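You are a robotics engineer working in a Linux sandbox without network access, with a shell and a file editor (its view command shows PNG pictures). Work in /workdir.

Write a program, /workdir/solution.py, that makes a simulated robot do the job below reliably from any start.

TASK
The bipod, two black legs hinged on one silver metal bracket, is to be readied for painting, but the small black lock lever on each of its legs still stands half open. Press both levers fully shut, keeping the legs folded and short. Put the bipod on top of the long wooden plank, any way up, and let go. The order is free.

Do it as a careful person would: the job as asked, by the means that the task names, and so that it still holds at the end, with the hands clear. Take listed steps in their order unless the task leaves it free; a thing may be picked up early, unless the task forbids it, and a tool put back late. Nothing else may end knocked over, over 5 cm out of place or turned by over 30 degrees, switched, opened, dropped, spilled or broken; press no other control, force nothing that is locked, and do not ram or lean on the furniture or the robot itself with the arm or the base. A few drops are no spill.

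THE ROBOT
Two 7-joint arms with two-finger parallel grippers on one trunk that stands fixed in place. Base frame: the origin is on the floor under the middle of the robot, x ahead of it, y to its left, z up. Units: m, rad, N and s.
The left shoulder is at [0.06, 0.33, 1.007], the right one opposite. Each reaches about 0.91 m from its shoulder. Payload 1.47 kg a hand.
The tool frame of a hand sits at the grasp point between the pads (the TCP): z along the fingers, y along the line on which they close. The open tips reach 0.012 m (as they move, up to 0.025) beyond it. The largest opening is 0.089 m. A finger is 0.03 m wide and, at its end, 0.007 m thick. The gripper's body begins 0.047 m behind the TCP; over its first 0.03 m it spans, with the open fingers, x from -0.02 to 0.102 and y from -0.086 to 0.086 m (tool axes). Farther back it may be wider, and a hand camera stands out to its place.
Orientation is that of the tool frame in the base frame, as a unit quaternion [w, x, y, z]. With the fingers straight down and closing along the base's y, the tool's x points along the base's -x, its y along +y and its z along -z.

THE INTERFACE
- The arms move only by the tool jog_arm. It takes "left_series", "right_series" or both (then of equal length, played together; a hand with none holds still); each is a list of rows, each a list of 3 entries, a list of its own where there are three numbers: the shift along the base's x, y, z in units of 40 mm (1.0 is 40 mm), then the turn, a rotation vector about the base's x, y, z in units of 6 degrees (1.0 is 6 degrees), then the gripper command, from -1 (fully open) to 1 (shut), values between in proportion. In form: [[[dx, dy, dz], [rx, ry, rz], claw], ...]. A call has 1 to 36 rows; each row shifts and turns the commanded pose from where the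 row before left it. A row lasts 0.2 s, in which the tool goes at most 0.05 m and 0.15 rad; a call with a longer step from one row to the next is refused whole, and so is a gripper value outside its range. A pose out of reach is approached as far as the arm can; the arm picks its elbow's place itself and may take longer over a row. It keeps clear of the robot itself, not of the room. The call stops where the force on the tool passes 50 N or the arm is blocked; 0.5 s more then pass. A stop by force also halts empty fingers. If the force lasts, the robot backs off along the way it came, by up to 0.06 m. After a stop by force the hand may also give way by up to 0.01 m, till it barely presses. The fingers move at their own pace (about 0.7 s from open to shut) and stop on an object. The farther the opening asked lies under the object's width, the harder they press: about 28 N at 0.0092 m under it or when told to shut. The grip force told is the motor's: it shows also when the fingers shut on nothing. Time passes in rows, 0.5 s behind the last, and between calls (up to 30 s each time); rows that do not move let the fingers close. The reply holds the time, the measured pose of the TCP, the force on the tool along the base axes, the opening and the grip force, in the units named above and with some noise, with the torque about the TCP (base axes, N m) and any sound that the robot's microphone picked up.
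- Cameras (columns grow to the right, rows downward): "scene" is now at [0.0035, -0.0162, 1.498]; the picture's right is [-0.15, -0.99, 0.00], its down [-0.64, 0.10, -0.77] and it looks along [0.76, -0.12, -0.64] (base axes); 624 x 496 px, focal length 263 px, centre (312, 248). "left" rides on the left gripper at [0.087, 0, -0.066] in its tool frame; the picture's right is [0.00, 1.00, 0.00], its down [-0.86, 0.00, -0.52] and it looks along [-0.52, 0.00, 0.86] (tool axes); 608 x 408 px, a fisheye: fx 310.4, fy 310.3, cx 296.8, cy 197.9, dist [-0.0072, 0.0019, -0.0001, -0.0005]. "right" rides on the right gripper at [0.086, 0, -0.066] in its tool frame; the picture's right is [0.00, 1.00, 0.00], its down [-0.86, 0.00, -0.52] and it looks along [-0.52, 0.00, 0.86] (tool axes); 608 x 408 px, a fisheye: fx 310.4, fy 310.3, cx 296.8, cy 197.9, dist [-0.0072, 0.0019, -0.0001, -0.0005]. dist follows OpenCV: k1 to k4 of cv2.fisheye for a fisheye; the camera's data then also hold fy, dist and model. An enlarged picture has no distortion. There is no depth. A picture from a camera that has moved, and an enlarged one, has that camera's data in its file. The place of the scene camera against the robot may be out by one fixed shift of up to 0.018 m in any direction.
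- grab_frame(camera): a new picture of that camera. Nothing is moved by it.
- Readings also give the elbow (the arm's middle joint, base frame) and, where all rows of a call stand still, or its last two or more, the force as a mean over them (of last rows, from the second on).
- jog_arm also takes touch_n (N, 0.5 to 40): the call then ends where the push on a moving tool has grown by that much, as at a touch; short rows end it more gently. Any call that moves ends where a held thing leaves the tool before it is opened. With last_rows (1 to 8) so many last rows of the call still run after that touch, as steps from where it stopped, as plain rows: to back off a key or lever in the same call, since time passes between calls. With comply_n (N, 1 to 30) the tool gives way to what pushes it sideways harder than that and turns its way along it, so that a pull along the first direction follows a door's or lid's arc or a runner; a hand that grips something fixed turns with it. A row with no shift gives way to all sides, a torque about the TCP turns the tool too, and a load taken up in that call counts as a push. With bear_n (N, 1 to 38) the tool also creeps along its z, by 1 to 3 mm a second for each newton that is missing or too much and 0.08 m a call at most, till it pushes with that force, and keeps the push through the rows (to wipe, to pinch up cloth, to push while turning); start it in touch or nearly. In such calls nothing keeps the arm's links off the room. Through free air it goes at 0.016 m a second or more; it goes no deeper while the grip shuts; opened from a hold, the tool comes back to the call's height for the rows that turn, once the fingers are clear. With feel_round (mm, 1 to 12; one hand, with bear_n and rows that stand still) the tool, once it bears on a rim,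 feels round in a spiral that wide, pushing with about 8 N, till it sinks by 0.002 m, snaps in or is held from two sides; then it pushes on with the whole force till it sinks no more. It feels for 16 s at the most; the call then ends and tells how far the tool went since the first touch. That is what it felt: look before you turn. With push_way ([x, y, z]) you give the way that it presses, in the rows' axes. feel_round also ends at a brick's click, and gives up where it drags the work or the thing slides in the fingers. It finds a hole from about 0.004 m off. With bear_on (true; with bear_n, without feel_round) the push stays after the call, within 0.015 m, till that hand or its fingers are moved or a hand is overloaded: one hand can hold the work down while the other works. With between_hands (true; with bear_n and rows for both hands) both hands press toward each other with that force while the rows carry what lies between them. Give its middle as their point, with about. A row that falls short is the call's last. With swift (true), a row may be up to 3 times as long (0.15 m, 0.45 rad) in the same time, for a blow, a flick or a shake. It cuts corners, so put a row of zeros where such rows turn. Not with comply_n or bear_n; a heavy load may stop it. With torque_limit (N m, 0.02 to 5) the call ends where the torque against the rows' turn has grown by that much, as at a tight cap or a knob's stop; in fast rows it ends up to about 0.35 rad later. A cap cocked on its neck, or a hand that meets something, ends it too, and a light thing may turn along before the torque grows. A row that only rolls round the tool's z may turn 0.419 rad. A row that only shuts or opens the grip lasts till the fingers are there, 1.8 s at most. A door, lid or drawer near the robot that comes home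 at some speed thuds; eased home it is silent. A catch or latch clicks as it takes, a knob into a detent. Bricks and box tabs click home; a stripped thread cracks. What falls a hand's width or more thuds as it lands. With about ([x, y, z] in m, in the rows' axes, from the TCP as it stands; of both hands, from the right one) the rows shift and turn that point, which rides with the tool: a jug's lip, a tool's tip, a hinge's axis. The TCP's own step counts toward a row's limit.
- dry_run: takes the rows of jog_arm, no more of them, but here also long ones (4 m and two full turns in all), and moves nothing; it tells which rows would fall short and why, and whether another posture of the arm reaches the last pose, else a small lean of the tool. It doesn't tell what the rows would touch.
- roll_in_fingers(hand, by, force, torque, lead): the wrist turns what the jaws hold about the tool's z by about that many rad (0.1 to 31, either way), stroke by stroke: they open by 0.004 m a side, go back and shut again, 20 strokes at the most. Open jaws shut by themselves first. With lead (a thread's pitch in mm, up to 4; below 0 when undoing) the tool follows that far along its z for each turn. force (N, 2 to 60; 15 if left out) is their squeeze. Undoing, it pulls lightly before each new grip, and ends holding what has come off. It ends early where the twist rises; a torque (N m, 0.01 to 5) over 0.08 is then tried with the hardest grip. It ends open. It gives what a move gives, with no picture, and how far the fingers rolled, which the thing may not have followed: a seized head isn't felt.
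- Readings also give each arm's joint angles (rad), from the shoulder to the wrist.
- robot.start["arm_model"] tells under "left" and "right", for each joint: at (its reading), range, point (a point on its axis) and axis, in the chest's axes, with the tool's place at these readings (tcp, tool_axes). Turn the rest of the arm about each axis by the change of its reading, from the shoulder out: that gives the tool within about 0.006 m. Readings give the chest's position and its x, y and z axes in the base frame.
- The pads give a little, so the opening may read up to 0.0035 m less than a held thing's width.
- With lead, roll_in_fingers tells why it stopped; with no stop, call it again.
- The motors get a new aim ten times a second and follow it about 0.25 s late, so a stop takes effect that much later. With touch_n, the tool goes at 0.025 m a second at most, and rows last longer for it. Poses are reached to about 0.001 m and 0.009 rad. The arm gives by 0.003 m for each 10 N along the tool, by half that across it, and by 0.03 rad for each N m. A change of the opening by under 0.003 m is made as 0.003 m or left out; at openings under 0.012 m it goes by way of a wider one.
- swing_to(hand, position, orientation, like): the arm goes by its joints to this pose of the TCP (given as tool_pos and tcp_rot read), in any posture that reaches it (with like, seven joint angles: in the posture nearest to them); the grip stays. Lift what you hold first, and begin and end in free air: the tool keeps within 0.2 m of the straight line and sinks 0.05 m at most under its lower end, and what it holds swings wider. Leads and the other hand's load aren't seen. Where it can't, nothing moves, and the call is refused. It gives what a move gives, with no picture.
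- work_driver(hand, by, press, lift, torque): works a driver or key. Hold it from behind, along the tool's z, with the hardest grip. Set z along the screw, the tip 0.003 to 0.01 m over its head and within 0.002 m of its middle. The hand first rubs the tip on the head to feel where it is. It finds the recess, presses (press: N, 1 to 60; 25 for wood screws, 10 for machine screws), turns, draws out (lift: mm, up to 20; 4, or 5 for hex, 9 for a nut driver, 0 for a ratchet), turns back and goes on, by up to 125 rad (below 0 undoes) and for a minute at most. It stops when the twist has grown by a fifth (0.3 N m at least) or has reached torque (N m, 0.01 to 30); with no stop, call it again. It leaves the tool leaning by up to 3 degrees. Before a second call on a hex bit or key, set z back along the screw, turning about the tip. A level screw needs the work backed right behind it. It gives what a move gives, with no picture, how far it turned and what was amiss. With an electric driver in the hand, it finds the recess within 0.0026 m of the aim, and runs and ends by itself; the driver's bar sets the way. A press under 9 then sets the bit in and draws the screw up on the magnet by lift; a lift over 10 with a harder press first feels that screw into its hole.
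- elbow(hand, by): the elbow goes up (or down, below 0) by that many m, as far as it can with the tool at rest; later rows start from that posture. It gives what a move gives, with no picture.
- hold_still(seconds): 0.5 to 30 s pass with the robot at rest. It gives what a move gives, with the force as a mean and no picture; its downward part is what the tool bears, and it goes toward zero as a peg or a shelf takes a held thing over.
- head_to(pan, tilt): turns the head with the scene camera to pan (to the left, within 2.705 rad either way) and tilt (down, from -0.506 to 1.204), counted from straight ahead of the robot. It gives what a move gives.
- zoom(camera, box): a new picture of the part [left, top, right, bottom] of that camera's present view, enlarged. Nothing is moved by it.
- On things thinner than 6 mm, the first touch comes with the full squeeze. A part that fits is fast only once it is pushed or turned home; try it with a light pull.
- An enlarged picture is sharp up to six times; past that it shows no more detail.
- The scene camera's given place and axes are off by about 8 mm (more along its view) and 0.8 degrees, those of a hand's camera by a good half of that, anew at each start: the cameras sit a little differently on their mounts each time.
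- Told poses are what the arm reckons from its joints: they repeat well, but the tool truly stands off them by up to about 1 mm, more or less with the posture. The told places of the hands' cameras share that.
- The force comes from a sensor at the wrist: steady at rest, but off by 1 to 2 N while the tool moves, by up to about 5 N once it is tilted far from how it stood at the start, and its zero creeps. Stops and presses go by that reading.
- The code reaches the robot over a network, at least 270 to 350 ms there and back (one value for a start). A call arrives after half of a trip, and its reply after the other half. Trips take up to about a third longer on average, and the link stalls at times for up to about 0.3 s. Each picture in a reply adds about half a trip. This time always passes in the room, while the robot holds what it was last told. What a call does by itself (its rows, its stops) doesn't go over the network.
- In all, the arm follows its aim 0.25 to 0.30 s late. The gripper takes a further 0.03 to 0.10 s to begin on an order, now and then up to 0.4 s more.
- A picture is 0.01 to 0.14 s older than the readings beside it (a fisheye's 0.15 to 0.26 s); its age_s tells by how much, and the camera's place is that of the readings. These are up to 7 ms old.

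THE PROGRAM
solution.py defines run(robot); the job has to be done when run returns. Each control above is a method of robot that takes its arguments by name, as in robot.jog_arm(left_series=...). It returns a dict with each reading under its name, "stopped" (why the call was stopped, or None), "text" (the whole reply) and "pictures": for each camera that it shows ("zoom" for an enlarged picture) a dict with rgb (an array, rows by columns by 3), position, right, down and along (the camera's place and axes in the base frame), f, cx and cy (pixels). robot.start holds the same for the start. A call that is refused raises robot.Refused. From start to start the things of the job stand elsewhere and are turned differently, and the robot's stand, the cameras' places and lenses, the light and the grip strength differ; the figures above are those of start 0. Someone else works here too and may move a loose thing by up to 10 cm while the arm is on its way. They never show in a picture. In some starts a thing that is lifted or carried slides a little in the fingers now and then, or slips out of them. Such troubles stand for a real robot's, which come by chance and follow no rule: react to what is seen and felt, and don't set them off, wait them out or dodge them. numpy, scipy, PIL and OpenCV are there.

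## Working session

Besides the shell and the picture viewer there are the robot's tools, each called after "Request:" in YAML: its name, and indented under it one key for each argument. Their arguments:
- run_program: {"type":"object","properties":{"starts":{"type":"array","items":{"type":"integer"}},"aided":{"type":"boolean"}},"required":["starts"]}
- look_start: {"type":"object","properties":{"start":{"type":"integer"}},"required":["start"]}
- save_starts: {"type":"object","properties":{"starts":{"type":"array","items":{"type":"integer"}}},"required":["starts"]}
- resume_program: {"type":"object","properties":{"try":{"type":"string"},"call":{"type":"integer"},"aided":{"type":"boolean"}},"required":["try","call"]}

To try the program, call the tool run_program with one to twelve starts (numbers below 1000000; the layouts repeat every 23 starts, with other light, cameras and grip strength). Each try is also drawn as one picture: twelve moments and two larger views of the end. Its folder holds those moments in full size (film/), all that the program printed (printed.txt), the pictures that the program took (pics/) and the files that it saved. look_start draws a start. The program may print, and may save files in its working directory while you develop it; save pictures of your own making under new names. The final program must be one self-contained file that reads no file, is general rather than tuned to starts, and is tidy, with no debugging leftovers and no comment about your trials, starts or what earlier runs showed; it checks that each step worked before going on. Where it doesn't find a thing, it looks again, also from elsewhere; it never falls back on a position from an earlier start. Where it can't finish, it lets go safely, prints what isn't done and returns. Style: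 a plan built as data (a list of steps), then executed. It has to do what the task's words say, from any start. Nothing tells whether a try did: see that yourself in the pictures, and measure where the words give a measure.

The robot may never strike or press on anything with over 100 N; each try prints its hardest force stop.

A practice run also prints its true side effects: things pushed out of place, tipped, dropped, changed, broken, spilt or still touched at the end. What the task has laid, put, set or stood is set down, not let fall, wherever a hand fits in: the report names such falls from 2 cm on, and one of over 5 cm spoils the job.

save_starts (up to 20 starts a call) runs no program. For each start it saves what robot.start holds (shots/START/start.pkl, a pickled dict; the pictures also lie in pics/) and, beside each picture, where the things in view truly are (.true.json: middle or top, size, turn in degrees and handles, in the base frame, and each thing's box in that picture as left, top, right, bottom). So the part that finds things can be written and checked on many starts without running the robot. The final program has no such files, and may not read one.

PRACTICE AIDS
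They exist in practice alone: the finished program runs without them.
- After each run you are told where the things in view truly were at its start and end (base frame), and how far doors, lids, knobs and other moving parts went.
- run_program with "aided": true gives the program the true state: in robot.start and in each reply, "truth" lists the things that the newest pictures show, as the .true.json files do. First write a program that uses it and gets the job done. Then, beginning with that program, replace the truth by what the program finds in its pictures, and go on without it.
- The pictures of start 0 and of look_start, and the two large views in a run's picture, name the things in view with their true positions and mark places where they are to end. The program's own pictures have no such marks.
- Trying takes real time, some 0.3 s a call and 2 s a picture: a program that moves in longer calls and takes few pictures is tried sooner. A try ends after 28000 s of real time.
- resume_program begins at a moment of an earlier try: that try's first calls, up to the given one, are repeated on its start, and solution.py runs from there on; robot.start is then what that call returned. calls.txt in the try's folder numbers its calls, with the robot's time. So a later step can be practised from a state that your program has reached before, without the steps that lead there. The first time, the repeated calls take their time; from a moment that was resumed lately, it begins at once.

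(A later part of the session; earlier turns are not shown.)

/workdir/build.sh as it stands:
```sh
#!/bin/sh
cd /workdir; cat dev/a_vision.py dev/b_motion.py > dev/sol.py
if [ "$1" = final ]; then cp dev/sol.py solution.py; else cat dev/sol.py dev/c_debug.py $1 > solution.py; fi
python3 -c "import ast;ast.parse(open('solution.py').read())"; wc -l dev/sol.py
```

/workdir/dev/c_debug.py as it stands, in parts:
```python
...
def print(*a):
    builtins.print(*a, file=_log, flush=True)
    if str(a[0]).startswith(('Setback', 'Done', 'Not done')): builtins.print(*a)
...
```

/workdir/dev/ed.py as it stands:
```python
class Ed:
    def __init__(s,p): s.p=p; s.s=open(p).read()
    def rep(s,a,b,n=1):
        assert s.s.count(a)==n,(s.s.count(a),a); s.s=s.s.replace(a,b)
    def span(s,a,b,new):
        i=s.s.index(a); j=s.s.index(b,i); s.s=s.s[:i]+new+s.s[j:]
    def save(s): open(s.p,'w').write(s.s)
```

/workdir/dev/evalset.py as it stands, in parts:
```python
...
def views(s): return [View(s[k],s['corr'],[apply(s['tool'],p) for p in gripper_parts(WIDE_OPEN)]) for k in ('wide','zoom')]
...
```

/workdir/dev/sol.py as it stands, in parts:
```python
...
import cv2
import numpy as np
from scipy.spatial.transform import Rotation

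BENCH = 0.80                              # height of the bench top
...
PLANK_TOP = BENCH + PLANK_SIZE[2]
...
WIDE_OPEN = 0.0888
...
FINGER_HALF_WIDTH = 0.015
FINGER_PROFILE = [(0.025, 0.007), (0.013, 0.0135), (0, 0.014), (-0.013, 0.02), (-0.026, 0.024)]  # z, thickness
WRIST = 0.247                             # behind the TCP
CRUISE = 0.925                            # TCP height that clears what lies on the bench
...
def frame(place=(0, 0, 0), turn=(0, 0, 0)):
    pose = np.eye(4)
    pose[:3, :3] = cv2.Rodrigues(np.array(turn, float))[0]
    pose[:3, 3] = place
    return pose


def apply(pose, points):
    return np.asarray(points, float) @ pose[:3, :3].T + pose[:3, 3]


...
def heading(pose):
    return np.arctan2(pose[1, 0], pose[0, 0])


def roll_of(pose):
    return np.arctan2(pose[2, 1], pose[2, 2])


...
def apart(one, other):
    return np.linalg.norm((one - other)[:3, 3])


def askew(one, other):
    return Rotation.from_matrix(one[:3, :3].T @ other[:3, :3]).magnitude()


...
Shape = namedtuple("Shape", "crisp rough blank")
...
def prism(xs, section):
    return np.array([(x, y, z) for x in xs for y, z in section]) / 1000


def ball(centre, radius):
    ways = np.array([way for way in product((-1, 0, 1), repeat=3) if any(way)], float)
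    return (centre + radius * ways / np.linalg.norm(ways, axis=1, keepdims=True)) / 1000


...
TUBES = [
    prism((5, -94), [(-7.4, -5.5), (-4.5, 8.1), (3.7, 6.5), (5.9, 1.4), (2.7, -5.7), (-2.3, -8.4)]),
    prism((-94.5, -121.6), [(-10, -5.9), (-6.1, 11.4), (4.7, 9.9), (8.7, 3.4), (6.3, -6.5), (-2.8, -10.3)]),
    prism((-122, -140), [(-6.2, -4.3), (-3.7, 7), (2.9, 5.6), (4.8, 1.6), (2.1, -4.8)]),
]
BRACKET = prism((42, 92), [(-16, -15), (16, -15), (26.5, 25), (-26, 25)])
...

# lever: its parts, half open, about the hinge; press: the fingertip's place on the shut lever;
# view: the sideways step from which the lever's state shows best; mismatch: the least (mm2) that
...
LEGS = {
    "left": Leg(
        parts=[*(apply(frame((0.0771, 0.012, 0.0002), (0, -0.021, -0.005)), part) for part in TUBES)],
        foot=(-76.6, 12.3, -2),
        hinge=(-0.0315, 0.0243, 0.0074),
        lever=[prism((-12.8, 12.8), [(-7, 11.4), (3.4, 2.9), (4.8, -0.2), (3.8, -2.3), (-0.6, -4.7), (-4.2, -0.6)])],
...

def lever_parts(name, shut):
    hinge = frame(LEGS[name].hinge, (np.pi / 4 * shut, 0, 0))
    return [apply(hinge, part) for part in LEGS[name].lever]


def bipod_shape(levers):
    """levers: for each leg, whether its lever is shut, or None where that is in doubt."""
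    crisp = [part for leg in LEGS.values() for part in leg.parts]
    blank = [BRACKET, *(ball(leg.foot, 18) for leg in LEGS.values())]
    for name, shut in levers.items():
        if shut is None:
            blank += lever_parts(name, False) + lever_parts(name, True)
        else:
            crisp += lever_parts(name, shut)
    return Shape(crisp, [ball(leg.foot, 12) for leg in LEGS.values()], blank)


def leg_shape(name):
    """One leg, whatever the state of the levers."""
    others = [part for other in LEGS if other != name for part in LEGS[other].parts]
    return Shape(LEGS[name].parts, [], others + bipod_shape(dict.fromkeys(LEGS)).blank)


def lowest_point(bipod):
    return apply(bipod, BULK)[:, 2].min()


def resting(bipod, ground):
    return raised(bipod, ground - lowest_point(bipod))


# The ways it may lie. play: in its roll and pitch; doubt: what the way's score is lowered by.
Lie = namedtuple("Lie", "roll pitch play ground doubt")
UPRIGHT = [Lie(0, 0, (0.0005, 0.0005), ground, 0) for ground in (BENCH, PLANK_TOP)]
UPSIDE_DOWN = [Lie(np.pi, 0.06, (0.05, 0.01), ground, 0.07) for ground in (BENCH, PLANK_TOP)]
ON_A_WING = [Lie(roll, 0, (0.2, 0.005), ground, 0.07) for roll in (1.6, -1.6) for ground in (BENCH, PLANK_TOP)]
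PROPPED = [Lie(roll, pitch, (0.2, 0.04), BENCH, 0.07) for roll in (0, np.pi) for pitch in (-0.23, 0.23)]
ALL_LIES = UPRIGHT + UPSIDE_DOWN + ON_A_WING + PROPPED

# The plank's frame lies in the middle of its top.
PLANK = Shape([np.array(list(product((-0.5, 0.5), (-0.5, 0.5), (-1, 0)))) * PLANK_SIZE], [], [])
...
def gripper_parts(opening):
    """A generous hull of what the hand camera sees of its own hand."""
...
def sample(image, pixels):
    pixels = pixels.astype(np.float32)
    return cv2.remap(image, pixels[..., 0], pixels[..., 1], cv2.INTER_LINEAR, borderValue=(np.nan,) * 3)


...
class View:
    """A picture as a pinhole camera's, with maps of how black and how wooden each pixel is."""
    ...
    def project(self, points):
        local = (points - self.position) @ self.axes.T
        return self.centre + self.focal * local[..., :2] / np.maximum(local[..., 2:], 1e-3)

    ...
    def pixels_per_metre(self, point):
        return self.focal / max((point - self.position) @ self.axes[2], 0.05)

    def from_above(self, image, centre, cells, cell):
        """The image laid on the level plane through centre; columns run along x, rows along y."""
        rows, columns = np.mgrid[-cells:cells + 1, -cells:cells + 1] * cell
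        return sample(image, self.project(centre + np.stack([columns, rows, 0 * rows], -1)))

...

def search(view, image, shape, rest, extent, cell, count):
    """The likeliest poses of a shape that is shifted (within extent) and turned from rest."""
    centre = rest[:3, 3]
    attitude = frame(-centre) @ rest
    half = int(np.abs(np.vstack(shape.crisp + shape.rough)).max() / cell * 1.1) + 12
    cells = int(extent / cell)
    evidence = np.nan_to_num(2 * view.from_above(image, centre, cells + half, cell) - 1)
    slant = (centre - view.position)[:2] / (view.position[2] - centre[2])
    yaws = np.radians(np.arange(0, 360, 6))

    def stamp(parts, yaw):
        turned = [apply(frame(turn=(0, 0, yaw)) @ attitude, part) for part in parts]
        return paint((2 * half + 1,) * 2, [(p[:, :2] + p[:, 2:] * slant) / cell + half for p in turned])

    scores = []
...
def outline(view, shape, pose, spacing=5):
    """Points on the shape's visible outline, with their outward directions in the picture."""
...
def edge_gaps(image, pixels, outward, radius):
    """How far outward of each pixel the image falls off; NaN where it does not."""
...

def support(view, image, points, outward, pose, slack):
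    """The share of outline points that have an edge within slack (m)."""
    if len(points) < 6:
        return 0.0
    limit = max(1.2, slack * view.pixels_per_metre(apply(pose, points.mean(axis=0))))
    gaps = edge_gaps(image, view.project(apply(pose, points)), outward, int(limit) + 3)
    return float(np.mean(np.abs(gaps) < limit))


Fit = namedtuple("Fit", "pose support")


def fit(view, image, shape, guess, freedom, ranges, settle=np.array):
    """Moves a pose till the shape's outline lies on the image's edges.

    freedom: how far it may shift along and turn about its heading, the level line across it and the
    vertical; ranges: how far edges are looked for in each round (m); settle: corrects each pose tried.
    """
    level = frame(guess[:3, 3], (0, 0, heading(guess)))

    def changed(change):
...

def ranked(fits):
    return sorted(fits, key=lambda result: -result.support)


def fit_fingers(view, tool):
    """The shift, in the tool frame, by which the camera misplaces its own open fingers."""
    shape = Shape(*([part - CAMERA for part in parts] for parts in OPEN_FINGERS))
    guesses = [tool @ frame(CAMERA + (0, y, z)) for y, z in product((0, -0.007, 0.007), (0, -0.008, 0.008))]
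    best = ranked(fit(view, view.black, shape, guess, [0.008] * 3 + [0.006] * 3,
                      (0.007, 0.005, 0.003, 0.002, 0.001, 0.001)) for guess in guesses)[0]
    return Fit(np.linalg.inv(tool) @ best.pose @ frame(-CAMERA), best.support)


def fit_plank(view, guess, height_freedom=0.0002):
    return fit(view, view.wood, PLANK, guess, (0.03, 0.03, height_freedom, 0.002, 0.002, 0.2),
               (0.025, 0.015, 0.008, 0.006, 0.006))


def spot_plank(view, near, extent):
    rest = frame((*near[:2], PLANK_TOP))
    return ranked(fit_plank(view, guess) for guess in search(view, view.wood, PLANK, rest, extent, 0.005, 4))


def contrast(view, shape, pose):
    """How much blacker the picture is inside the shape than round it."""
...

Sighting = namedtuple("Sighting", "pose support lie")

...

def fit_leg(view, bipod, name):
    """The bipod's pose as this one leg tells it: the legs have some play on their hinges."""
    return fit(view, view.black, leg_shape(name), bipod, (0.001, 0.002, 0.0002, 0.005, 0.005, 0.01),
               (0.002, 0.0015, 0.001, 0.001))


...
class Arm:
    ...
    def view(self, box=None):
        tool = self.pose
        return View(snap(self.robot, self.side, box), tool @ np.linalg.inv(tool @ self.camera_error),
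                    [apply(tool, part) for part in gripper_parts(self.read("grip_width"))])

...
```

```bash
cd /workdir && python3 - <<'E'
import sys; sys.path.insert(0,'dev')
from ed import Ed
e=Ed('dev/a_vision.py')
e.span('def fit(view, image','def ranked(','''def fit(views, cue, shape, guess, freedom, ranges):
    """Moves a pose till the shape's outline lies on the edges of a cue ("black" or "wood") in all views.

    freedom: how far it may shift along and turn about its heading, the level line across it and the
    vertical; ranges: how far edges are looked for in each round (m).
    """
    level = frame(guess[:3, 3], (0, 0, heading(guess)))

    def changed(change):
        return level @ frame(change[:3], change[3:]) @ np.linalg.inv(level) @ guess

    change, pose = np.zeros(6), guess
    stiffness = 1 / np.square(freedom)
    for reach in ranges:
        nudged = [changed(change + 1e-5 * axis) for axis in np.eye(6)]
        rows = np.hstack([edge_pulls(view, cue, shape, pose, nudged, reach) for view in views])
        if rows.shape[1] < 20:
            return Fit(pose, 0.0)
        gaps, *slopes = rows[:, np.isfinite(rows[0])]
        slopes, step = np.array(slopes) / 1e-5, np.zeros(6)
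        for spread in (1, 0.5, 0.3, 0.25):
            weights = 100 / rows.shape[1] / (spread ** 2 + (gaps - step @ slopes) ** 2)
            step = np.linalg.solve((slopes * weights) @ slopes.T + np.diag(stiffness),
                                   (slopes * weights) @ gaps - stiffness * change)
        change += step
        pose = changed(change)
    return Fit(pose, np.mean([support(view, cue, shape, pose, ranges[-1] / 2) for view in views]))


''')
e.span('def support(view','Fit = namedtuple','''def edge_pulls(view, cue, shape, pose, nudged, reach):
    """For each outline point, in units of reach: the way to its edge, then how far each nudged pose moves it."""
    points, outward = outline(view, shape, pose)
    if not len(points):
        return np.zeros((1 + len(nudged), 0))
    radius = max(3, int(reach * view.pixels_per_metre(apply(pose, points.mean(axis=0)))))
    pixels = view.project(apply(pose, points))
    moves = [((view.project(apply(other, points)) - pixels) * outward).sum(axis=1) for other in nudged]
    return np.array([edge_gaps(getattr(view, cue), pixels, outward, radius), *moves]) / radius


def support(view, cue, shape, pose, slack):
    """The share of outline points that have an edge within slack (m)."""
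    points, outward = outline(view, shape, pose)
    if len(points) < 6:
        return 0.0
    limit = max(1.2, slack * view.pixels_per_metre(apply(pose, points.mean(axis=0))))
    gaps = edge_gaps(getattr(view, cue), view.project(apply(pose, points)), outward, int(limit) + 3)
    return float(np.mean(np.abs(gaps) < limit))


''')
e.rep('def search(view, image, shape,','def search(view, cue, shape,')
e.rep('view.from_above(image, centre, cells + half, cell)','view.from_above(getattr(view, cue), centre, cells + half, cell)')
e.rep('fit(view, view.black, shape, guess, [0.008]','fit([view], "black", shape, guess, [0.008]')
e.rep('fit(view, view.wood, PLANK','fit([view], "wood", PLANK')
e.rep('search(view, view.wood,','search(view, "wood",')
e.rep('fit(view, view.black, leg_shape','fit([view], "black", leg_shape')
e.save()
E
./build.sh; cat > dev/t_study.py <<'E'
import sys,glob,pickle,time; sys.path.insert(0,'/workdir/dev')
from sol import *
from scipy import ndimage
from multiprocessing import Pool
cv2.setNumThreads(1)
PIV={'left':((0.077,0.012,0),(0,0.967,-0.254)),'right':((0.0725,-0.012,0),(0,0.967,0.254))}
def swing(n,a): p,ax=PIV[n]; return frame(p,a*np.array(ax))@frame(-np.array(p))
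def shape_of(sp):
    crisp=[];rough=[];blank=[BRACKET]
    for (n,leg),a in zip(LEGS.items(),sp):
        S=swing(n,a); crisp+=[apply(S,p) for p in leg.parts+lever_parts(n,True)]; rough+=[apply(S,ball(leg.foot,12))]; blank+=[apply(S,ball(leg.foot,18))]
    return Shape(crisp,rough,blank)
def load(f):
    d=pickle.load(open(f,'rb')); return d,[View(s['wide'],s['corr'],[apply(s['tool'],p) for p in gripper_parts(WIDE_OPEN)]) for s in d['shots']]
def rods(views,near,thr=0.8):
    grid=np.moveaxis(np.mgrid[-0.15:0.15:0.003,-0.15:0.15:0.003,BENCH+0.004:BENCH+0.1:0.003],0,-1)+(*near[:2],0)
    seen=np.array([sample(v.black,v.project(grid.reshape(len(grid),-1,3))).reshape(grid.shape[:3]) for v in views])
    dark=~(seen<thr).any(0)&((seen>=thr).sum(0)>=2)
    lab,n=ndimage.label(dark); sz=np.bincount(lab.ravel())[1:]
    for i in np.argsort(-sz)[:3]:
        if sz[i]<500: break
        pts=grid[lab==i+1]; c=pts.mean(0); ax=np.linalg.svd(pts-c,full_matrices=False)[2][0]
        for way in (ax,-ax):
            end=c+way*np.percentile((pts-c)@way,1)
            yield frame(end,(0,0,np.arctan2(way[1],way[0])))@frame(turn=(0,-np.arcsin(way[2]),0))@frame((0.086,0,0)),sz[i]
def score(views,sh,g,ranges):
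    p,s=fit(views,'black',sh,g,(0.02,0.02,0.02,0.3,0.2,0.2),ranges)
    return Fit(p,s*np.mean([contrast(v,sh,p) for v in views]))
def one(f):
    d,vs=load(f); P=d['pose']; t=time.time(); sh=shape_of((-0.03,-0.03))
    R=list(rods(vs,P[:3,3]))
    if not R: return f+' none'
    e=min((apart(r,P)*1000,np.degrees(np.arccos(r[:3,0]@P[:3,0])),n) for r,n in R)
    F=ranked(score(vs,sh,r@frame(turn=(a,0,0)),(0.01,0.007,0.004,0.003,0.004)) for r,_ in R for a in np.radians(np.arange(0,360,45)))
    b=F[0]; wrong=[x.support for x in F if askew(x.pose,P)>0.5 or apart(x.pose,P)>0.015]
    legs=[d['truth'].get(n+' bipod leg',{}).get('now',0) for n in LEGS]
    tr=score(vs,shape_of(np.radians(legs)),P,(0.007,0.004,0.003,0.004))
    return '%s roll %4.0f legs %5.1f %5.1f | rods %d err %4.1f %4.1f n%d | best %.2f off %4.1f %3.0f | wrong %.2f | truth %.2f %4.1f %3.0f | %.1fs'%(f[14:-4],np.degrees(roll_of(P)),*legs,len(R),*e,b.support,apart(b.pose,P)*1000,np.degrees(askew(b.pose,P)),max(wrong+[0]),tr.support,apart(tr.pose,P)*1000,np.degrees(askew(tr.pose,P)),time.time()-t)
FILES=[f for f in sorted(glob.glob('runs/015_start*/study*.pkl')) if not ('79' in f and int(f[-6:-4]) not in (1,10,20,23,24)) and not ('73' in f and int(f[-6:-4]) in (2,3,7,8,9,10,11))]
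if __name__=='__main__':
    with Pool() as p:
        for l in p.imap(one,FILES): print(l,flush=True)
E
OMP_NUM_THREADS=1 OPENBLAS_NUM_THREADS=1 python3 dev/t_study.py
```

```text
1087 dev/sol.py
69/study01 roll  -27 legs  -2.9  11.4 | rods 2 err  9.6  4.7 n6574 | best 0.35 off  8.8  30 | wrong 0.35 | truth 0.69  8.7  29 | 1.2s
69/study02 roll  -19 legs  -2.9   6.3 | rods 2 err  8.1  4.0 n5954 | best 0.47 off  7.7  21 | wrong 0.33 | truth 0.83  5.2  23 | 1.2s
69/study03 roll  -66 legs  -3.0  -2.9 | rods 2 err  7.9  2.7 n3864 | best 0.71 off  3.5   2 | wrong 0.38 | truth 0.71  4.9   4 | 1.2s
69/study04 roll  -66 legs  -3.0  -3.0 | rods 2 err  9.5  2.2 n3601 | best 0.82 off  3.4   2 | wrong 0.46 | truth 0.81  4.9   4 | 1.2s
69/study05 roll  179 legs  -2.8  -3.0 | rods 2 err 13.9  7.5 n2034 | best 0.33 off 12.6  85 | wrong 0.33 | truth 0.85  2.4   3 | 1.1s
69/study06 roll    4 legs  -1.4  -3.0 | rods 2 err 13.6 178.7 n5341 | best 0.78 off  3.0   3 | wrong 0.49 | truth 0.79  3.9   5 | 1.2s
69/study07 roll    8 legs  -2.8  -3.0 | rods 4 err 13.1 174.8 n3214 | best 0.75 off  3.4   4 | wrong 0.48 | truth 0.75  5.5   4 | 2.1s
69/study08 roll    3 legs  -1.1  -3.0 | rods 2 err 15.3 179.6 n5431 | best 0.75 off  3.6   3 | wrong 0.47 | truth 0.74  4.5   5 | 1.2s
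69/study09 roll    9 legs  -3.0  -3.0 | rods 2 err 15.9  3.2 n6304 | best 0.48 off  2.8   4 | wrong 0.38 | truth 0.46  5.1   5 | 1.2s
69/study10 roll    9 legs  -3.0  -3.0 | rods 2 err 15.0  3.1 n5038 | best 0.74 off  2.7   3 | wrong 0.48 | truth 0.73  5.4   4 | 1.1s
73/study01 roll   -3 legs  -2.7  -2.2 | rods 2 err  9.5  1.2 n5945 | best 0.75 off  3.9   4 | wrong 0.45 | truth 0.76  4.3   5 | 1.2s
73/study04 roll    5 legs  -2.6  -3.0 | rods 2 err 10.2 179.4 n5191 | best 0.81 off  3.6   3 | wrong 0.56 | truth 0.83  4.4   4 | 1.2s
73/study05 roll   28 legs  -2.9  -2.2 | rods 2 err  6.1  4.2 n6705 | best 0.80 off  3.4   4 | wrong 0.46 | truth 0.80  3.7   4 | 1.2s
73/study06 roll   70 legs  -2.9   8.5 | rods 2 err  4.2  5.3 n4765 | best 0.46 off  1.7  11 | wrong 0.36 | truth 0.69  6.5  24 | 1.1s
73/study12 roll   70 legs  -2.8   8.8 | rods 2 err  2.4  4.3 n5110 | best 0.47 off  1.2  13 | wrong 0.37 | truth 0.78  7.0  24 | 1.1s
79/study01 roll  -72 legs  -3.0  -1.9 | rods 2 err  8.9  1.7 n4729 | best 0.56 off 11.3  29 | wrong 0.56 | truth 0.55  2.8   7 | 1.1s
79/study10 roll  -67 legs  -3.0  -3.0 | rods 2 err  4.5  3.8 n6383 | best 0.40 off 16.7  34 | wrong 0.40 | truth 0.36  3.0  26 | 1.0s
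79/study20 roll  -66 legs  -2.8  -3.0 | rods 2 err  4.8  4.7 n6130 | best 0.38 off 33.2 172 | wrong 0.38 | truth 0.47  5.9   4 | 1.0s
79/study23 roll  -66 legs  -2.8  -3.0 | rods 2 err  5.0  5.0 n6557 | best 0.35 off 29.9 171 | wrong 0.35 | truth 0.45  5.7   4 | 1.1s
79/study24 roll  -26 legs  -2.8  -3.0 | rods 2 err  9.3  3.9 n9159 | best 0.31 off  5.8  16 | wrong 0.28 | truth 0.43  4.4   6 | 1.1s
80/study01 roll   -3 legs  -2.7  -2.1 | rods 2 err 12.7  1.1 n6258 | best 0.60 off  4.5   5 | wrong 0.44 | truth 0.59  5.4   6 | 1.3s
80/study02 roll   -3 legs  -2.7  -2.7 | rods 2 err 12.6  1.9 n5532 | best 0.79 off  3.7   3 | wrong 0.49 | truth 0.80  4.9   4 | 1.2s
80/study03 roll   -1 legs  -1.9  -2.0 | rods 2 err 13.4  2.9 n5122 | best 0.81 off  3.9   3 | wrong 0.49 | truth 0.82  4.2   3 | 1.2s
80/study04 roll  -67 legs  -2.8  -3.0 | rods 2 err 11.4  3.5 n4313 | best 0.82 off  4.6   3 | wrong 0.53 | truth 0.82  6.0   4 | 1.1s
80/study05 roll  180 legs  -2.9  -3.0 | rods 4 err 11.5  8.0 n2745 | best 0.77 off  1.3   2 | wrong 0.44 | truth 0.80  1.9   3 | 2.0s
80/study06 roll   -0 legs  -2.3  -3.0 | rods 2 err 13.4 177.0 n5372 | best 0.78 off  3.5   2 | wrong 0.53 | truth 0.78  5.0   3 | 1.1s
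80/study07 roll    8 legs  -3.0  -0.0 | rods 2 err 15.2  4.4 n7309 | best 0.46 off 15.9  12 | wrong 0.46 | truth 0.50  2.4   7 | 1.1s
80/study08 roll    7 legs  -3.0  -1.5 | rods 2 err 14.2  1.2 n5575 | best 0.74 off  3.2   4 | wrong 0.48 | truth 0.74  3.6   4 | 1.1s
```

```bash
cd /workdir && grep -h -A1 -E '^  grasp' runs/014_start*/debug.txt | grep -c grasp; for s in 46 48 50 28 32 57; do echo "== $s"; grep -E '^  grasp|^Setback|^Done|^TRICK' runs/014_start$s/debug.txt | sed 's/height.*//; s/Setback: the /S:/; s/lbl.*//' | cut -c1-60 | uniq | tr '\n' '|' | sed 's/|TRICK/\nTRICK/g' | cut -c1-330; echo; done
```

```text
55
== 46
Done? (True, 0)
TRICK 0 0.042 -31|  grasp left 2 -90 15 0.004 |  grasp right 5 0 0 0.04 |Done? 0 True 0 (-0.041 -0.066 0.003 yaw -29 roll 20 pitch -1
TRICK 1 0.050 2|  grasp right 0 0 0 0.004 |  grasp right 6 0 0 0.04 |S:bipod no longer lies as it did|  grasp right 6 0 0 0.04 |S:bipod no longer lies as it did|  grasp right 6 0 0 0.04 |S:bipod is not to be seen where it was|  grasp right 6 0 0 0.04 |S:bipod no longer lies as it did|  grasp right 6 0 0 0.04 |S:bipod is not to b

== 48
Done? (True, 0)
TRICK 0 0.048 8|  grasp left 0 0 35 0.004 |  grasp left 0 0 25 0.004 |S:left arm was stopped in row 4 (left hand): the held thing |  grasp left 0 0 25 0.004 |Done? 0 True 1 (-0.027 0.132 -0.015 yaw -7 roll 179 pitch 4)
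TRICK 1 0.047 -43|  grasp left 0 0 35 0.004 |  grasp left 6 0 35 0.004 |S:bipod no longer lies as it did|Setback: there is no way to bring the bipod to a better plac|  grasp left 6 0 35 0.004 |S:bipod no longer lies as it did|Setback: there is no way to bring the bipod to a better plac|  grasp left 6 0 35 0.004 |S:bipod no longe

== 50
Done? (True, 0)
TRICK 0 0.048 41|  grasp left 3 90 15 0.004 |  grasp right 5 180 15 0.04 |Done? 0 True 0 (0.069 -0.069 0.001 yaw -154 roll -11 pitch -
TRICK 1 0.048 -1|  grasp left 0 180 15 0.004 |  grasp right 6 180 15 0.04 |S:bipod is not in the fingers|S:right arm was stopped in row 3 (right hand): the held thin|  grasp right 6 180 15 0.04 |S:bipod is not in the fingers|  grasp right 6 180 15 0.04 |S:bipod is not in the fingers|  grasp right 6 180 15 0.04 |S:bipod is not in

== 28
Done? (True, 0)
TRICK 0 0.036 16|  grasp right 0 0 15 0.004 |  grasp right 0 0 0 0.004 |S:right arm was stopped in row 4 (right hand): the held thin|  grasp right 0 0 15 0.004 |Done? 0 True 1 (0.193 -0.260 -0.023 yaw -154 roll -3 pitch 1
TRICK 1 0.063 -11|  grasp right 0 0 0 0.004 |  grasp right 2 -90 0 0.04 |S:bipod is not in the fingers|  grasp right 2 -90 0 0.04 |S:bipod is not in the fingers|  grasp right 2 -90 0 0.04 |S:bipod is not to be seen where it was|  grasp right 2 -90 0 0.04 |S:bipod is not to be seen where it was|  grasp right 2 -90 0 0.04 |S:bipod

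== 32
Done? (True, 0)
TRICK 0 0.044 -28|  grasp right 3 90 15 0.004 |  grasp right 0 0 0 0.004 |Done? 0 True 0 (0.302 0.063 -0.023 yaw -126 roll -1 pitch 0)
TRICK 1 0.056 -27|  grasp right 0 0 0 0.004 |Done? 1 True 0 (0.060 0.104 -0.024 yaw -3 roll -1 pitch 1) -
TRICK 2 0.051 -15|  grasp right 0 0 0 0.004 |  grasp right 1 0 0 0.004 |Done? 2 True 0 (-0.072 -0.094 -0.010 yaw -21 roll 94 pitch 0
TRICK 3 0.059 6|  grasp right 1 0 0 0.004 |  grasp right 2 -90 0 0.004 |S:bipod no longer lies as it did|  grasp right 2 -90 0 0.004 |S:bipod no longer lies as it did|  grasp right 2 -90 0 0.004 |S:bipod no longer lies as it did|  grasp right 2 -90 0 0.004 |S:bipod no longer lies as it did|  grasp right 2 -90 0 0.004 |S:bipod no

== 57
Done? (True, 0)
TRICK 0 0.059 -37|  grasp left 0 0 15 0.004 |  grasp left 5 0 15 0.004 |Done? 0 True 0 (0.004 0.072 0.000 yaw -51 roll -0 pitch 17) 
TRICK 1 0.045 -59|  grasp left 0 0 25 0.004 |  grasp left 5 0 15 0.004 |Done? 1 True 0 (-0.081 0.075 0.000 yaw -68 roll -4 pitch 18)
TRICK 2 0.055 16|  grasp left 0 0 25 0.004 |  grasp left 6 0 15 0.04 |S:bipod no longer lies as it did|  grasp left 2 -90 15 0.004 |Done? 2 True 1 (0.034 0.066 -0.010 yaw 6 roll -35 pitch -7) 
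TRICK 3 0.056 5|  grasp left 0 0 25 0.004 |  grasp left 2 -90 15 0.004 |Done? 3 True 0 (0.056 0.073 -0.023 yaw 0 roll -4 pitch 1) ->|
```

```bash
cd /workdir && python3 - <<'E'
import sys; sys.path.insert(0,'dev')
from ed import Ed
e=Ed('dev/a_vision.py')
e.rep('import numpy as np\n','import numpy as np\nfrom scipy import ndimage\n')
e.rep('''FINGER_PROFILE = [(0.025, 0.007), (0.013, 0.0135), (0, 0.014), (-0.013, 0.02), (-0.026, 0.024)]  # z, thickness
''','''FINGER_THICKNESS = {0.025: 0.007, 0.013: 0.0135, 0: 0.014, -0.013: 0.02, -0.026: 0.024}   # by the tool's z
''')
e.span('# lever: its parts','def lever_parts','''# pivot, axis: what the leg unfolds about; lever: its parts, half open, about the hinge; press: the
# fingertip's place on the shut lever; view: the sideways step from which the lever's state shows
# best; mismatch: the least (mm2) that an open lever differs there from a shut one.
Leg = namedtuple("Leg", "parts foot pivot axis hinge lever press view mismatch")
LEGS = {
    "left": Leg(
        parts=[apply(frame((0.0771, 0.012, 0.0002), (0, -0.021, -0.005)), part) for part in TUBES],
        foot=(-76.6, 12.3, -2),
        pivot=np.array([0.077, 0.012, 0]), axis=np.array([0, 0.967, -0.254]),
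        hinge=(-0.0315, 0.0243, 0.0074),
        lever=[prism((-12.8, 12.8), [(-7, 11.4), (3.4, 2.9), (4.8, -0.2), (3.8, -2.3), (-0.6, -4.7), (-4.2, -0.6)])],
        press=(-0.0315, 0.0158, 0.0105),
        view=-0.085, mismatch=11),
    "right": Leg(
        parts=[*(apply(frame((0.0723, -0.0123, 0.0001), (0, 0.01, 0.017)), part * (1, -1, 1)) for part in TUBES),
               prism((-22, -45), [(-6.6, 8.5), (-6.6, 19.9), (-10.2, 18.4), (-10.3, 11)]),
               prism((-23.2, -47.7), [(-24.4, 1.1), (-22.8, 4.3), (-20.1, -5.5), (-22.8, -7.1)])],
        foot=(-80.8, -14.3, 0),
        pivot=np.array([0.0725, -0.012, 0]), axis=np.array([0, 0.967, 0.254]),
        hinge=(-0.0356, -0.0116, 0.0151),
        lever=[prism((-12.8, 12.8), [(1.2, 3.5), (-1.9, 5.7), (-7.1, 6), (-8, 2.7), (-1.9, -0.9), (0, 0)]),
               prism((-12.8, 12.8), [(-6.5, 6), (-8.8, 5.4), (-12.7, 3.9), (-13, 1.9), (-8, 2.6)])],
        press=(-0.0356, -0.0248, 0.0115),
        view=0.055, mismatch=50),
}
BULK = np.vstack([BRACKET, *(part for leg in LEGS.values() for part in [*leg.parts, ball(leg.foot, 13)])])
ON_AXIS = {"collars": (-0.033, 0, 0), "legs": (0.013, 0, 0), "bracket": (0.067, 0, 0)}
FOLDED = (0, 0)                           # the angles of the two legs
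SPREADS = [(0.13, -0.05), (-0.05, 0.13), (0.25, -0.05), (-0.05, 0.25)]


''')
e.span('def bipod_shape(','def leg_shape','''def bipod_shape(levers, spread=FOLDED):
    """levers: for each leg, whether its lever is shut, or None where that is in doubt."""
    shape = Shape([], [], [BRACKET])
    for (name, leg), angle in zip(LEGS.items(), spread):
        swung = partial(apply, frame(leg.pivot, angle * leg.axis) @ frame(-leg.pivot))
        shape.crisp.extend(map(swung, leg.parts))
        shape.rough.append(swung(ball(leg.foot, 12)))
        shape.blank.append(swung(ball(leg.foot, 18)))
        if levers[name] is None:
            shape.blank.extend(map(swung, lever_parts(name, False) + lever_parts(name, True)))
        else:
            shape.crisp.extend(map(swung, lever_parts(name, levers[name])))
    return shape


''')
e.span('def lowest_point(','# The plank\'s frame','''def lowest_point(bipod):
    return apply(bipod, BULK)[:, 2].min()


def ground_of(bipod):
    return PLANK_TOP if lowest_point(bipod) > PLANK_TOP - 0.012 else BENCH


def standing(place, yaw, ground):
    """The bipod upright on this ground."""
    return frame((*place[:2], ground - lowest_point(np.eye(4))), (0, 0, yaw))


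''')
e.span('Sighting = namedtuple','def fit_leg(','''Sighting = namedtuple("Sighting", "pose support spread")
SLIDING, TUMBLING = (0.02, 0.02, 1e-4, 5e-4, 5e-4, 0.2), (0.02, 0.02, 0.02, 0.3, 0.2, 0.2)


def fit_bipod(views, levers, spread, guess, freedom):
    shape = bipod_shape(levers, spread)
    pose, edges = fit(views, "black", shape, guess, freedom, (0.009, 0.006, 0.004, 0.003, 0.004))
    return Sighting(pose, edges * np.mean([contrast(view, shape, pose) for view in views]), spread)


def spot_bipod(view, levers, spread, rests):
    """Rough sightings of the bipod, shifted and turned from any of these poses."""
    return ranked(fit_bipod([view], levers, spread, guess, SLIDING) for rest in rests
                  for guess in search(view, "black", bipod_shape(levers, spread), rest, 0.14, 0.0025, 3))


def black_rods(views, near):
    """Frames at both ends of the largest lumps that are black in all views, with x along the lump."""
    grid = np.moveaxis(np.mgrid[-0.15:0.15:0.003, -0.15:0.15:0.003, 0.004:0.1:0.003], 0, -1) + (*near[:2], BENCH)
    grid = grid.reshape(len(grid), -1, 3), grid.shape[:3]
    black = np.array([sample(view.black, view.project(grid[0])) for view in views])
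    lumps = ndimage.label((~(black < 0.8).any(axis=0) & ((black >= 0.8).sum(axis=0) > 1)).reshape(grid[1]))[0]
    sizes = np.bincount(lumps.ravel())
    for lump in [label for label in np.argsort(-sizes)[1:4] if sizes[label] > 500]:
        points = grid[0].reshape(-1, 3)[lumps.ravel() == lump]
        middle = points.mean(axis=0)
        axis = np.linalg.svd(points - middle, full_matrices=False)[2][0]
        for way in (axis, -axis):
            end = middle + way * np.percentile((points - middle) @ way, 1)
            yield frame(end, (0, 0, np.arctan2(way[1], way[0]))) @ frame(turn=(0, -np.arcsin(way[2]), 0))


def study_bipod(views, levers, near):
    """Sightings of the bipod lying in any way, from several views; a folded one is believed sooner."""
    guesses = [rod @ frame((length, 0, 0), (roll, 0, 0)) for rod in black_rods(views, near)
               for length in (0.068, 0.082) for roll in np.radians(np.arange(0, 360, 30))]
    folded = ranked(fit_bipod(views, levers, FOLDED, guess, TUMBLING) for guess in guesses)
    spread = [fit_bipod(views, levers, spread, start.pose @ frame(turn=(roll, 0, 0)), TUMBLING)
              for start in folded[:6] for spread in SPREADS for roll in (-0.4, 0.4)]
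    return ranked(folded + [sighting._replace(support=sighting.support - 0.08) for sighting in spread])


''')
e.save()
E
./build.sh; cat > dev/t_study.py <<'E'
import sys,glob,pickle,time; sys.path.insert(0,'/workdir/dev')
from sol import *
from multiprocessing import Pool
cv2.setNumThreads(1)
def load(f):
    d=pickle.load(open(f,'rb')); return d,[View(s['wide'],s['corr'],[apply(s['tool'],p) for p in gripper_parts(WIDE_OPEN)]) for s in d['shots']]
def one(f):
    d,vs=load(f); P=d['pose']; t=time.time()
    F=study_bipod(vs,dict.fromkeys(LEGS,True),P[:3,3])
    if not F: return f+' none'
    b=F[0]; wrong=[x.support for x in F if askew(x.pose,P)>0.7 or apart(x.pose,P)>0.02]
    legs=[d['truth'].get(n+' bipod leg',{}).get('now',0) for n in LEGS]
    other=max(x.support for x in F if (x.spread==FOLDED)!=(b.spread==FOLDED))
    return '%s roll %4.0f legs %5.1f %5.1f | best %.2f off %4.1f %3.0f %s | wrong %.2f | other spread %.2f | %.1fs'%(f[14:-4],np.degrees(roll_of(P)),*legs,b.support,apart(b.pose,P)*1000,np.degrees(askew(b.pose,P)),b.spread,max(wrong+[0]),other,time.time()-t)
FILES=[f for f in sorted(glob.glob('runs/015_start*/study*.pkl')) if not ('79' in f and int(f[-6:-4]) not in (1,10,20,23,24)) and not ('73' in f and int(f[-6:-4]) in (2,3,7,8,9,10,11))]
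if len(sys.argv)>1: FILES=sys.argv[1:]
if __name__=='__main__':
    with Pool() as p:
        for l in p.imap(one,FILES): print(l,flush=True)
E
OMP_NUM_THREADS=1 OPENBLAS_NUM_THREADS=1 python3 dev/t_study.py
```

```text
1115 dev/sol.py
69/study01 roll  -27 legs  -2.9  11.4 | best 0.62 off 11.9  29 (-0.05, 0.25) | wrong 0.29 | other spread 0.37 | 6.6s
69/study02 roll  -19 legs  -2.9   6.3 | best 0.76 off  5.8  22 (-0.05, 0.13) | wrong 0.33 | other spread 0.52 | 6.6s
69/study03 roll  -66 legs  -3.0  -2.9 | best 0.71 off  1.4   2 (0, 0) | wrong 0.45 | other spread 0.51 | 6.6s
69/study04 roll  -66 legs  -3.0  -3.0 | best 0.81 off  1.6   2 (0, 0) | wrong 0.46 | other spread 0.58 | 6.5s
69/study05 roll  179 legs  -2.8  -3.0 | best 0.30 off 18.5  79 (0, 0) | wrong 0.30 | other spread 0.28 | 6.6s
69/study06 roll    4 legs  -1.4  -3.0 | best 0.76 off  1.9   4 (0, 0) | wrong 0.47 | other spread 0.50 | 6.8s
69/study07 roll    8 legs  -2.8  -3.0 | best 0.75 off  2.2   7 (0, 0) | wrong 0.50 | other spread 0.48 | 9.5s
69/study08 roll    3 legs  -1.1  -3.0 | best 0.74 off  1.7   2 (0, 0) | wrong 0.48 | other spread 0.54 | 6.3s
69/study09 roll    9 legs  -3.0  -3.0 | best 0.50 off  1.3   4 (0, 0) | wrong 0.40 | other spread 0.35 | 7.2s
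69/study10 roll    9 legs  -3.0  -3.0 | best 0.71 off  1.3   4 (0, 0) | wrong 0.44 | other spread 0.44 | 6.8s
73/study01 roll   -3 legs  -2.7  -2.2 | best 0.71 off  4.5   5 (0, 0) | wrong 0.41 | other spread 0.44 | 6.1s
73/study04 roll    5 legs  -2.6  -3.0 | best 0.76 off  4.2   5 (0, 0) | wrong 0.48 | other spread 0.42 | 6.1s
73/study05 roll   28 legs  -2.9  -2.2 | best 0.78 off  4.1   5 (0, 0) | wrong 0.45 | other spread 0.46 | 6.2s
73/study06 roll   70 legs  -2.9   8.5 | best 0.60 off  6.2  21 (-0.05, 0.13) | wrong 0.39 | other spread 0.45 | 6.3s
73/study12 roll   70 legs  -2.8   8.8 | best 0.69 off  6.6  20 (-0.05, 0.13) | wrong 0.36 | other spread 0.46 | 6.3s
79/study01 roll  -72 legs  -3.0  -1.9 | best 0.54 off 10.3  26 (0, 0) | wrong 0.50 | other spread 0.43 | 7.1s
79/study10 roll  -67 legs  -3.0  -3.0 | best 0.39 off  5.2  36 (0, 0) | wrong 0.37 | other spread 0.29 | 7.1s
79/study20 roll  -66 legs  -2.8  -3.0 | best 0.46 off  2.8   1 (0, 0) | wrong 0.37 | other spread 0.36 | 6.8s
79/study23 roll  -66 legs  -2.8  -3.0 | best 0.39 off 32.0 173 (0, 0) | wrong 0.39 | other spread 0.24 | 7.0s
79/study24 roll  -26 legs  -2.8  -3.0 | best 0.32 off  3.8  14 (0, 0) | wrong 0.32 | other spread 0.24 | 6.5s
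80/study01 roll   -3 legs  -2.7  -2.1 | best 0.58 off  3.1   4 (0, 0) | wrong 0.43 | other spread 0.37 | 6.6s
80/study02 roll   -3 legs  -2.7  -2.7 | best 0.76 off  3.3   1 (0, 0) | wrong 0.52 | other spread 0.49 | 6.9s
80/study03 roll   -1 legs  -1.9  -2.0 | best 0.79 off  2.5   1 (0, 0) | wrong 0.51 | other spread 0.50 | 6.7s
80/study04 roll  -67 legs  -2.8  -3.0 | best 0.82 off  2.9   2 (0, 0) | wrong 0.52 | other spread 0.60 | 6.6s
80/study05 roll  180 legs  -2.9  -3.0 | best 0.71 off  1.8   3 (0, 0) | wrong 0.48 | other spread 0.47 | 9.8s
80/study06 roll   -0 legs  -2.3  -3.0 | best 0.76 off  3.6  10 (0, 0) | wrong 0.54 | other spread 0.50 | 6.7s
80/study07 roll    8 legs  -3.0  -0.0 | best 0.51 off  3.5   5 (0, 0) | wrong 0.34 | other spread 0.35 | 7.1s
80/study08 roll    7 legs  -3.0  -1.5 | best 0.72 off  0.6   5 (0, 0) | wrong 0.53 | other spread 0.41 | 6.6s
```

```bash
cd /workdir && cat > /tmp/t.py <<'E'
import sys; sys.path.insert(0,'/workdir/dev'); sys.argv=sys.argv[:1]
from t_study import *
import sol
def rods(views,near,thr):
    grid=np.moveaxis(np.mgrid[-0.15:0.15:0.003,-0.15:0.15:0.003,BENCH+0.004:BENCH+0.1:0.003],0,-1)+(*near[:2],0)
    seen=np.array([sample(v.black,v.project(grid.reshape(len(grid),-1,3))).reshape(grid.shape[:3]) for v in views])
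    dark=~(seen<thr).any(0)&((seen>=thr).sum(0)>=2)
    lab,n=ndimage.label(dark); sz=np.bincount(lab.ravel())[1:]
    for i in np.argsort(-sz)[:3]:
        if sz[i]<500: break
        pts=grid[lab==i+1]; c=pts.mean(0); ax=np.linalg.svd(pts-c,full_matrices=False)[2][0]
        for way in (ax,-ax):
            end=c+way*np.percentile((pts-c)@way,1)
            yield end,way,sz[i]
for f in FILES:
    d,vs=load(f); P=d['pose']; I=np.linalg.inv(P); s=f[14:-4]
    for thr in (0.85,0.75,0.65,0.55):
        R=[r for r in rods(vs,P[:3,3],thr) if r[1]@P[:3,0]>0]
        e,w,n=min(R,key=lambda r:np.linalg.norm(apply(I,r[0])+(0.08,0,0)))
        m=apply(I,e+w*0.08)*1000
        s+=' | %3.0f %3.0f %3.0f %4.1f'%(*m,np.degrees(np.arccos(w@P[:3,0])))
    print(s)
d,vs=load('runs/015_start69/study05.pkl')
cv2.imwrite('/tmp/m.png',np.vstack([np.hstack([np.nan_to_num(v.rgb[100:500,280:800,::-1])*200 for v in vs]),np.hstack([np.repeat(np.nan_to_num(v.black[100:500,280:800,None]),3,2)*255 for v in vs])]))
E
python3 /tmp/t.py
```

```text
69/study01 |   1  -5   4  5.1 |  -3  -6   5  4.0 |  -7  -5   6  3.5 |  -7  -5   8  3.8
69/study02 |  -5  -4   4  4.1 |  -5  -3   8  2.8 |  -6  -3   9  2.0 |  -8  -5   9  4.5
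69/study03 |   1  -7   2  4.4 |  -8  -8   2  3.0 |  -8 -10   2  6.2 |  -9 -11   1  6.4
69/study04 |   1  -7   2  2.6 |  -7  -8   3  2.2 | -10 -10   4  2.9 | -10 -11   2  7.8
69/study05 |  -9  14   0  8.3 |  -8   8  -6  5.9 | -10   2 -12  8.0 | -11   2 -14 10.8
69/study06 |   2   3   9  0.6 |   0   2  13  1.1 |  -0   2  15  0.6 |  -1   2  15  0.5
69/study07 |   3  -6   9  4.1 |   2   2  13  1.4 |   0   3  15  1.9 |  -0   3  17  2.2
69/study08 |   0   8  14  5.3 |   2   3  14  0.2 |   1   3  16  0.8 |  -1   3  16  1.0
69/study09 |  -0  -1  16 10.8 |   2   6  15  3.0 |  -1   5  17  2.5 |  -2   4  17  1.9
69/study10 |  -1  -3  15  6.0 |   2   2  14  3.6 |  -1   3  15  3.2 |  -2   2  16  2.5
73/study01 |   2   2   6  1.2 |  -1   2   8  1.5 |  -2   2   9  1.9 |  -2   2   9  2.1
73/study04 |   5   0   3  7.0 |   4   3   9  0.9 |   3   2  10  1.6 |   0   2  10  1.4
73/study05 |   3  -6  -5  4.4 |  -2  -0  -3  5.3 |  -4   0  -3  4.4 |  -4   2  -5  3.5
73/study06 |  -3   0  -2  6.6 |  -3   3  -2  5.1 |  -2   3  -3  4.7 |  -2   2  -4  4.1
73/study12 |  -4  -1  -3  4.1 |  -5   1  -2  3.9 |  -5   2  -3  3.0 |  -5   2  -4  3.3
79/study01 |   2  -7  -3  2.3 |  -5  -7  -2  2.0 |  -7  -7  -2  1.8 |  -8  -7  -2  1.4
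79/study10 |   2  -2  -4  4.3 |  -5  -4  -2  3.2 |  -7  -5  -1  2.5 |  -9  -5  -1  1.7
79/study20 |  -3   1  -1  7.3 |  -4  -5  -3  3.3 |  -6  -6  -3  2.3 |  -7  -7  -3  1.9
79/study23 |  -6  -1  -3  6.1 |  -6  -5  -4  3.7 |  -7  -6  -4  2.7 |  -9  -6  -3  2.3
79/study24 |  -4  -4   9  3.4 |  -5  -4   8  3.6 |  -6  -5   8  3.8 | -10  -6   9  4.0
80/study01 | -42  11  53 61.2 |  -3   2  13  0.6 |  -3  -1  16  2.1 |  -4  -4  17  1.0
80/study02 |   1  -0  12  2.6 |  -2   3  13  1.4 |  -2   3  13  1.2 |  -3   2  13  1.3
80/study03 |   3  -2  12  3.5 |  -0   1  13  2.4 |  -1   2  14  2.3 |  -2   2  14  2.5
80/study04 |   2  -7   6  4.1 |  -0  -8   5  3.9 |  -6 -11   6  3.2 |  -8 -12   4  8.0
80/study05 |  -7  -9  -5  7.3 |  -6  -1  -8  1.7 |  -7  -1  -8  1.1 |  -7  -1  -7  0.1
80/study06 |   2  -0  12  2.5 |   2   2  13  2.6 |  -0   3  14  2.5 |  -1   3  14  2.7
80/study07 |  -4  -4  21 10.1 |  -0   4  14  4.0 |  -1   3  15  2.5 |  -4   3  16  1.9
80/study08 |  -5   8  18  4.8 |   0   1  13  2.9 |  -1   1  14  2.6 |  -3   0  14  2.3[ WARN:0@8.320] global loadsave.cpp:1063 imwrite_ Unsupported depth image for selected encoder is fallbacked to CV_8U.
```

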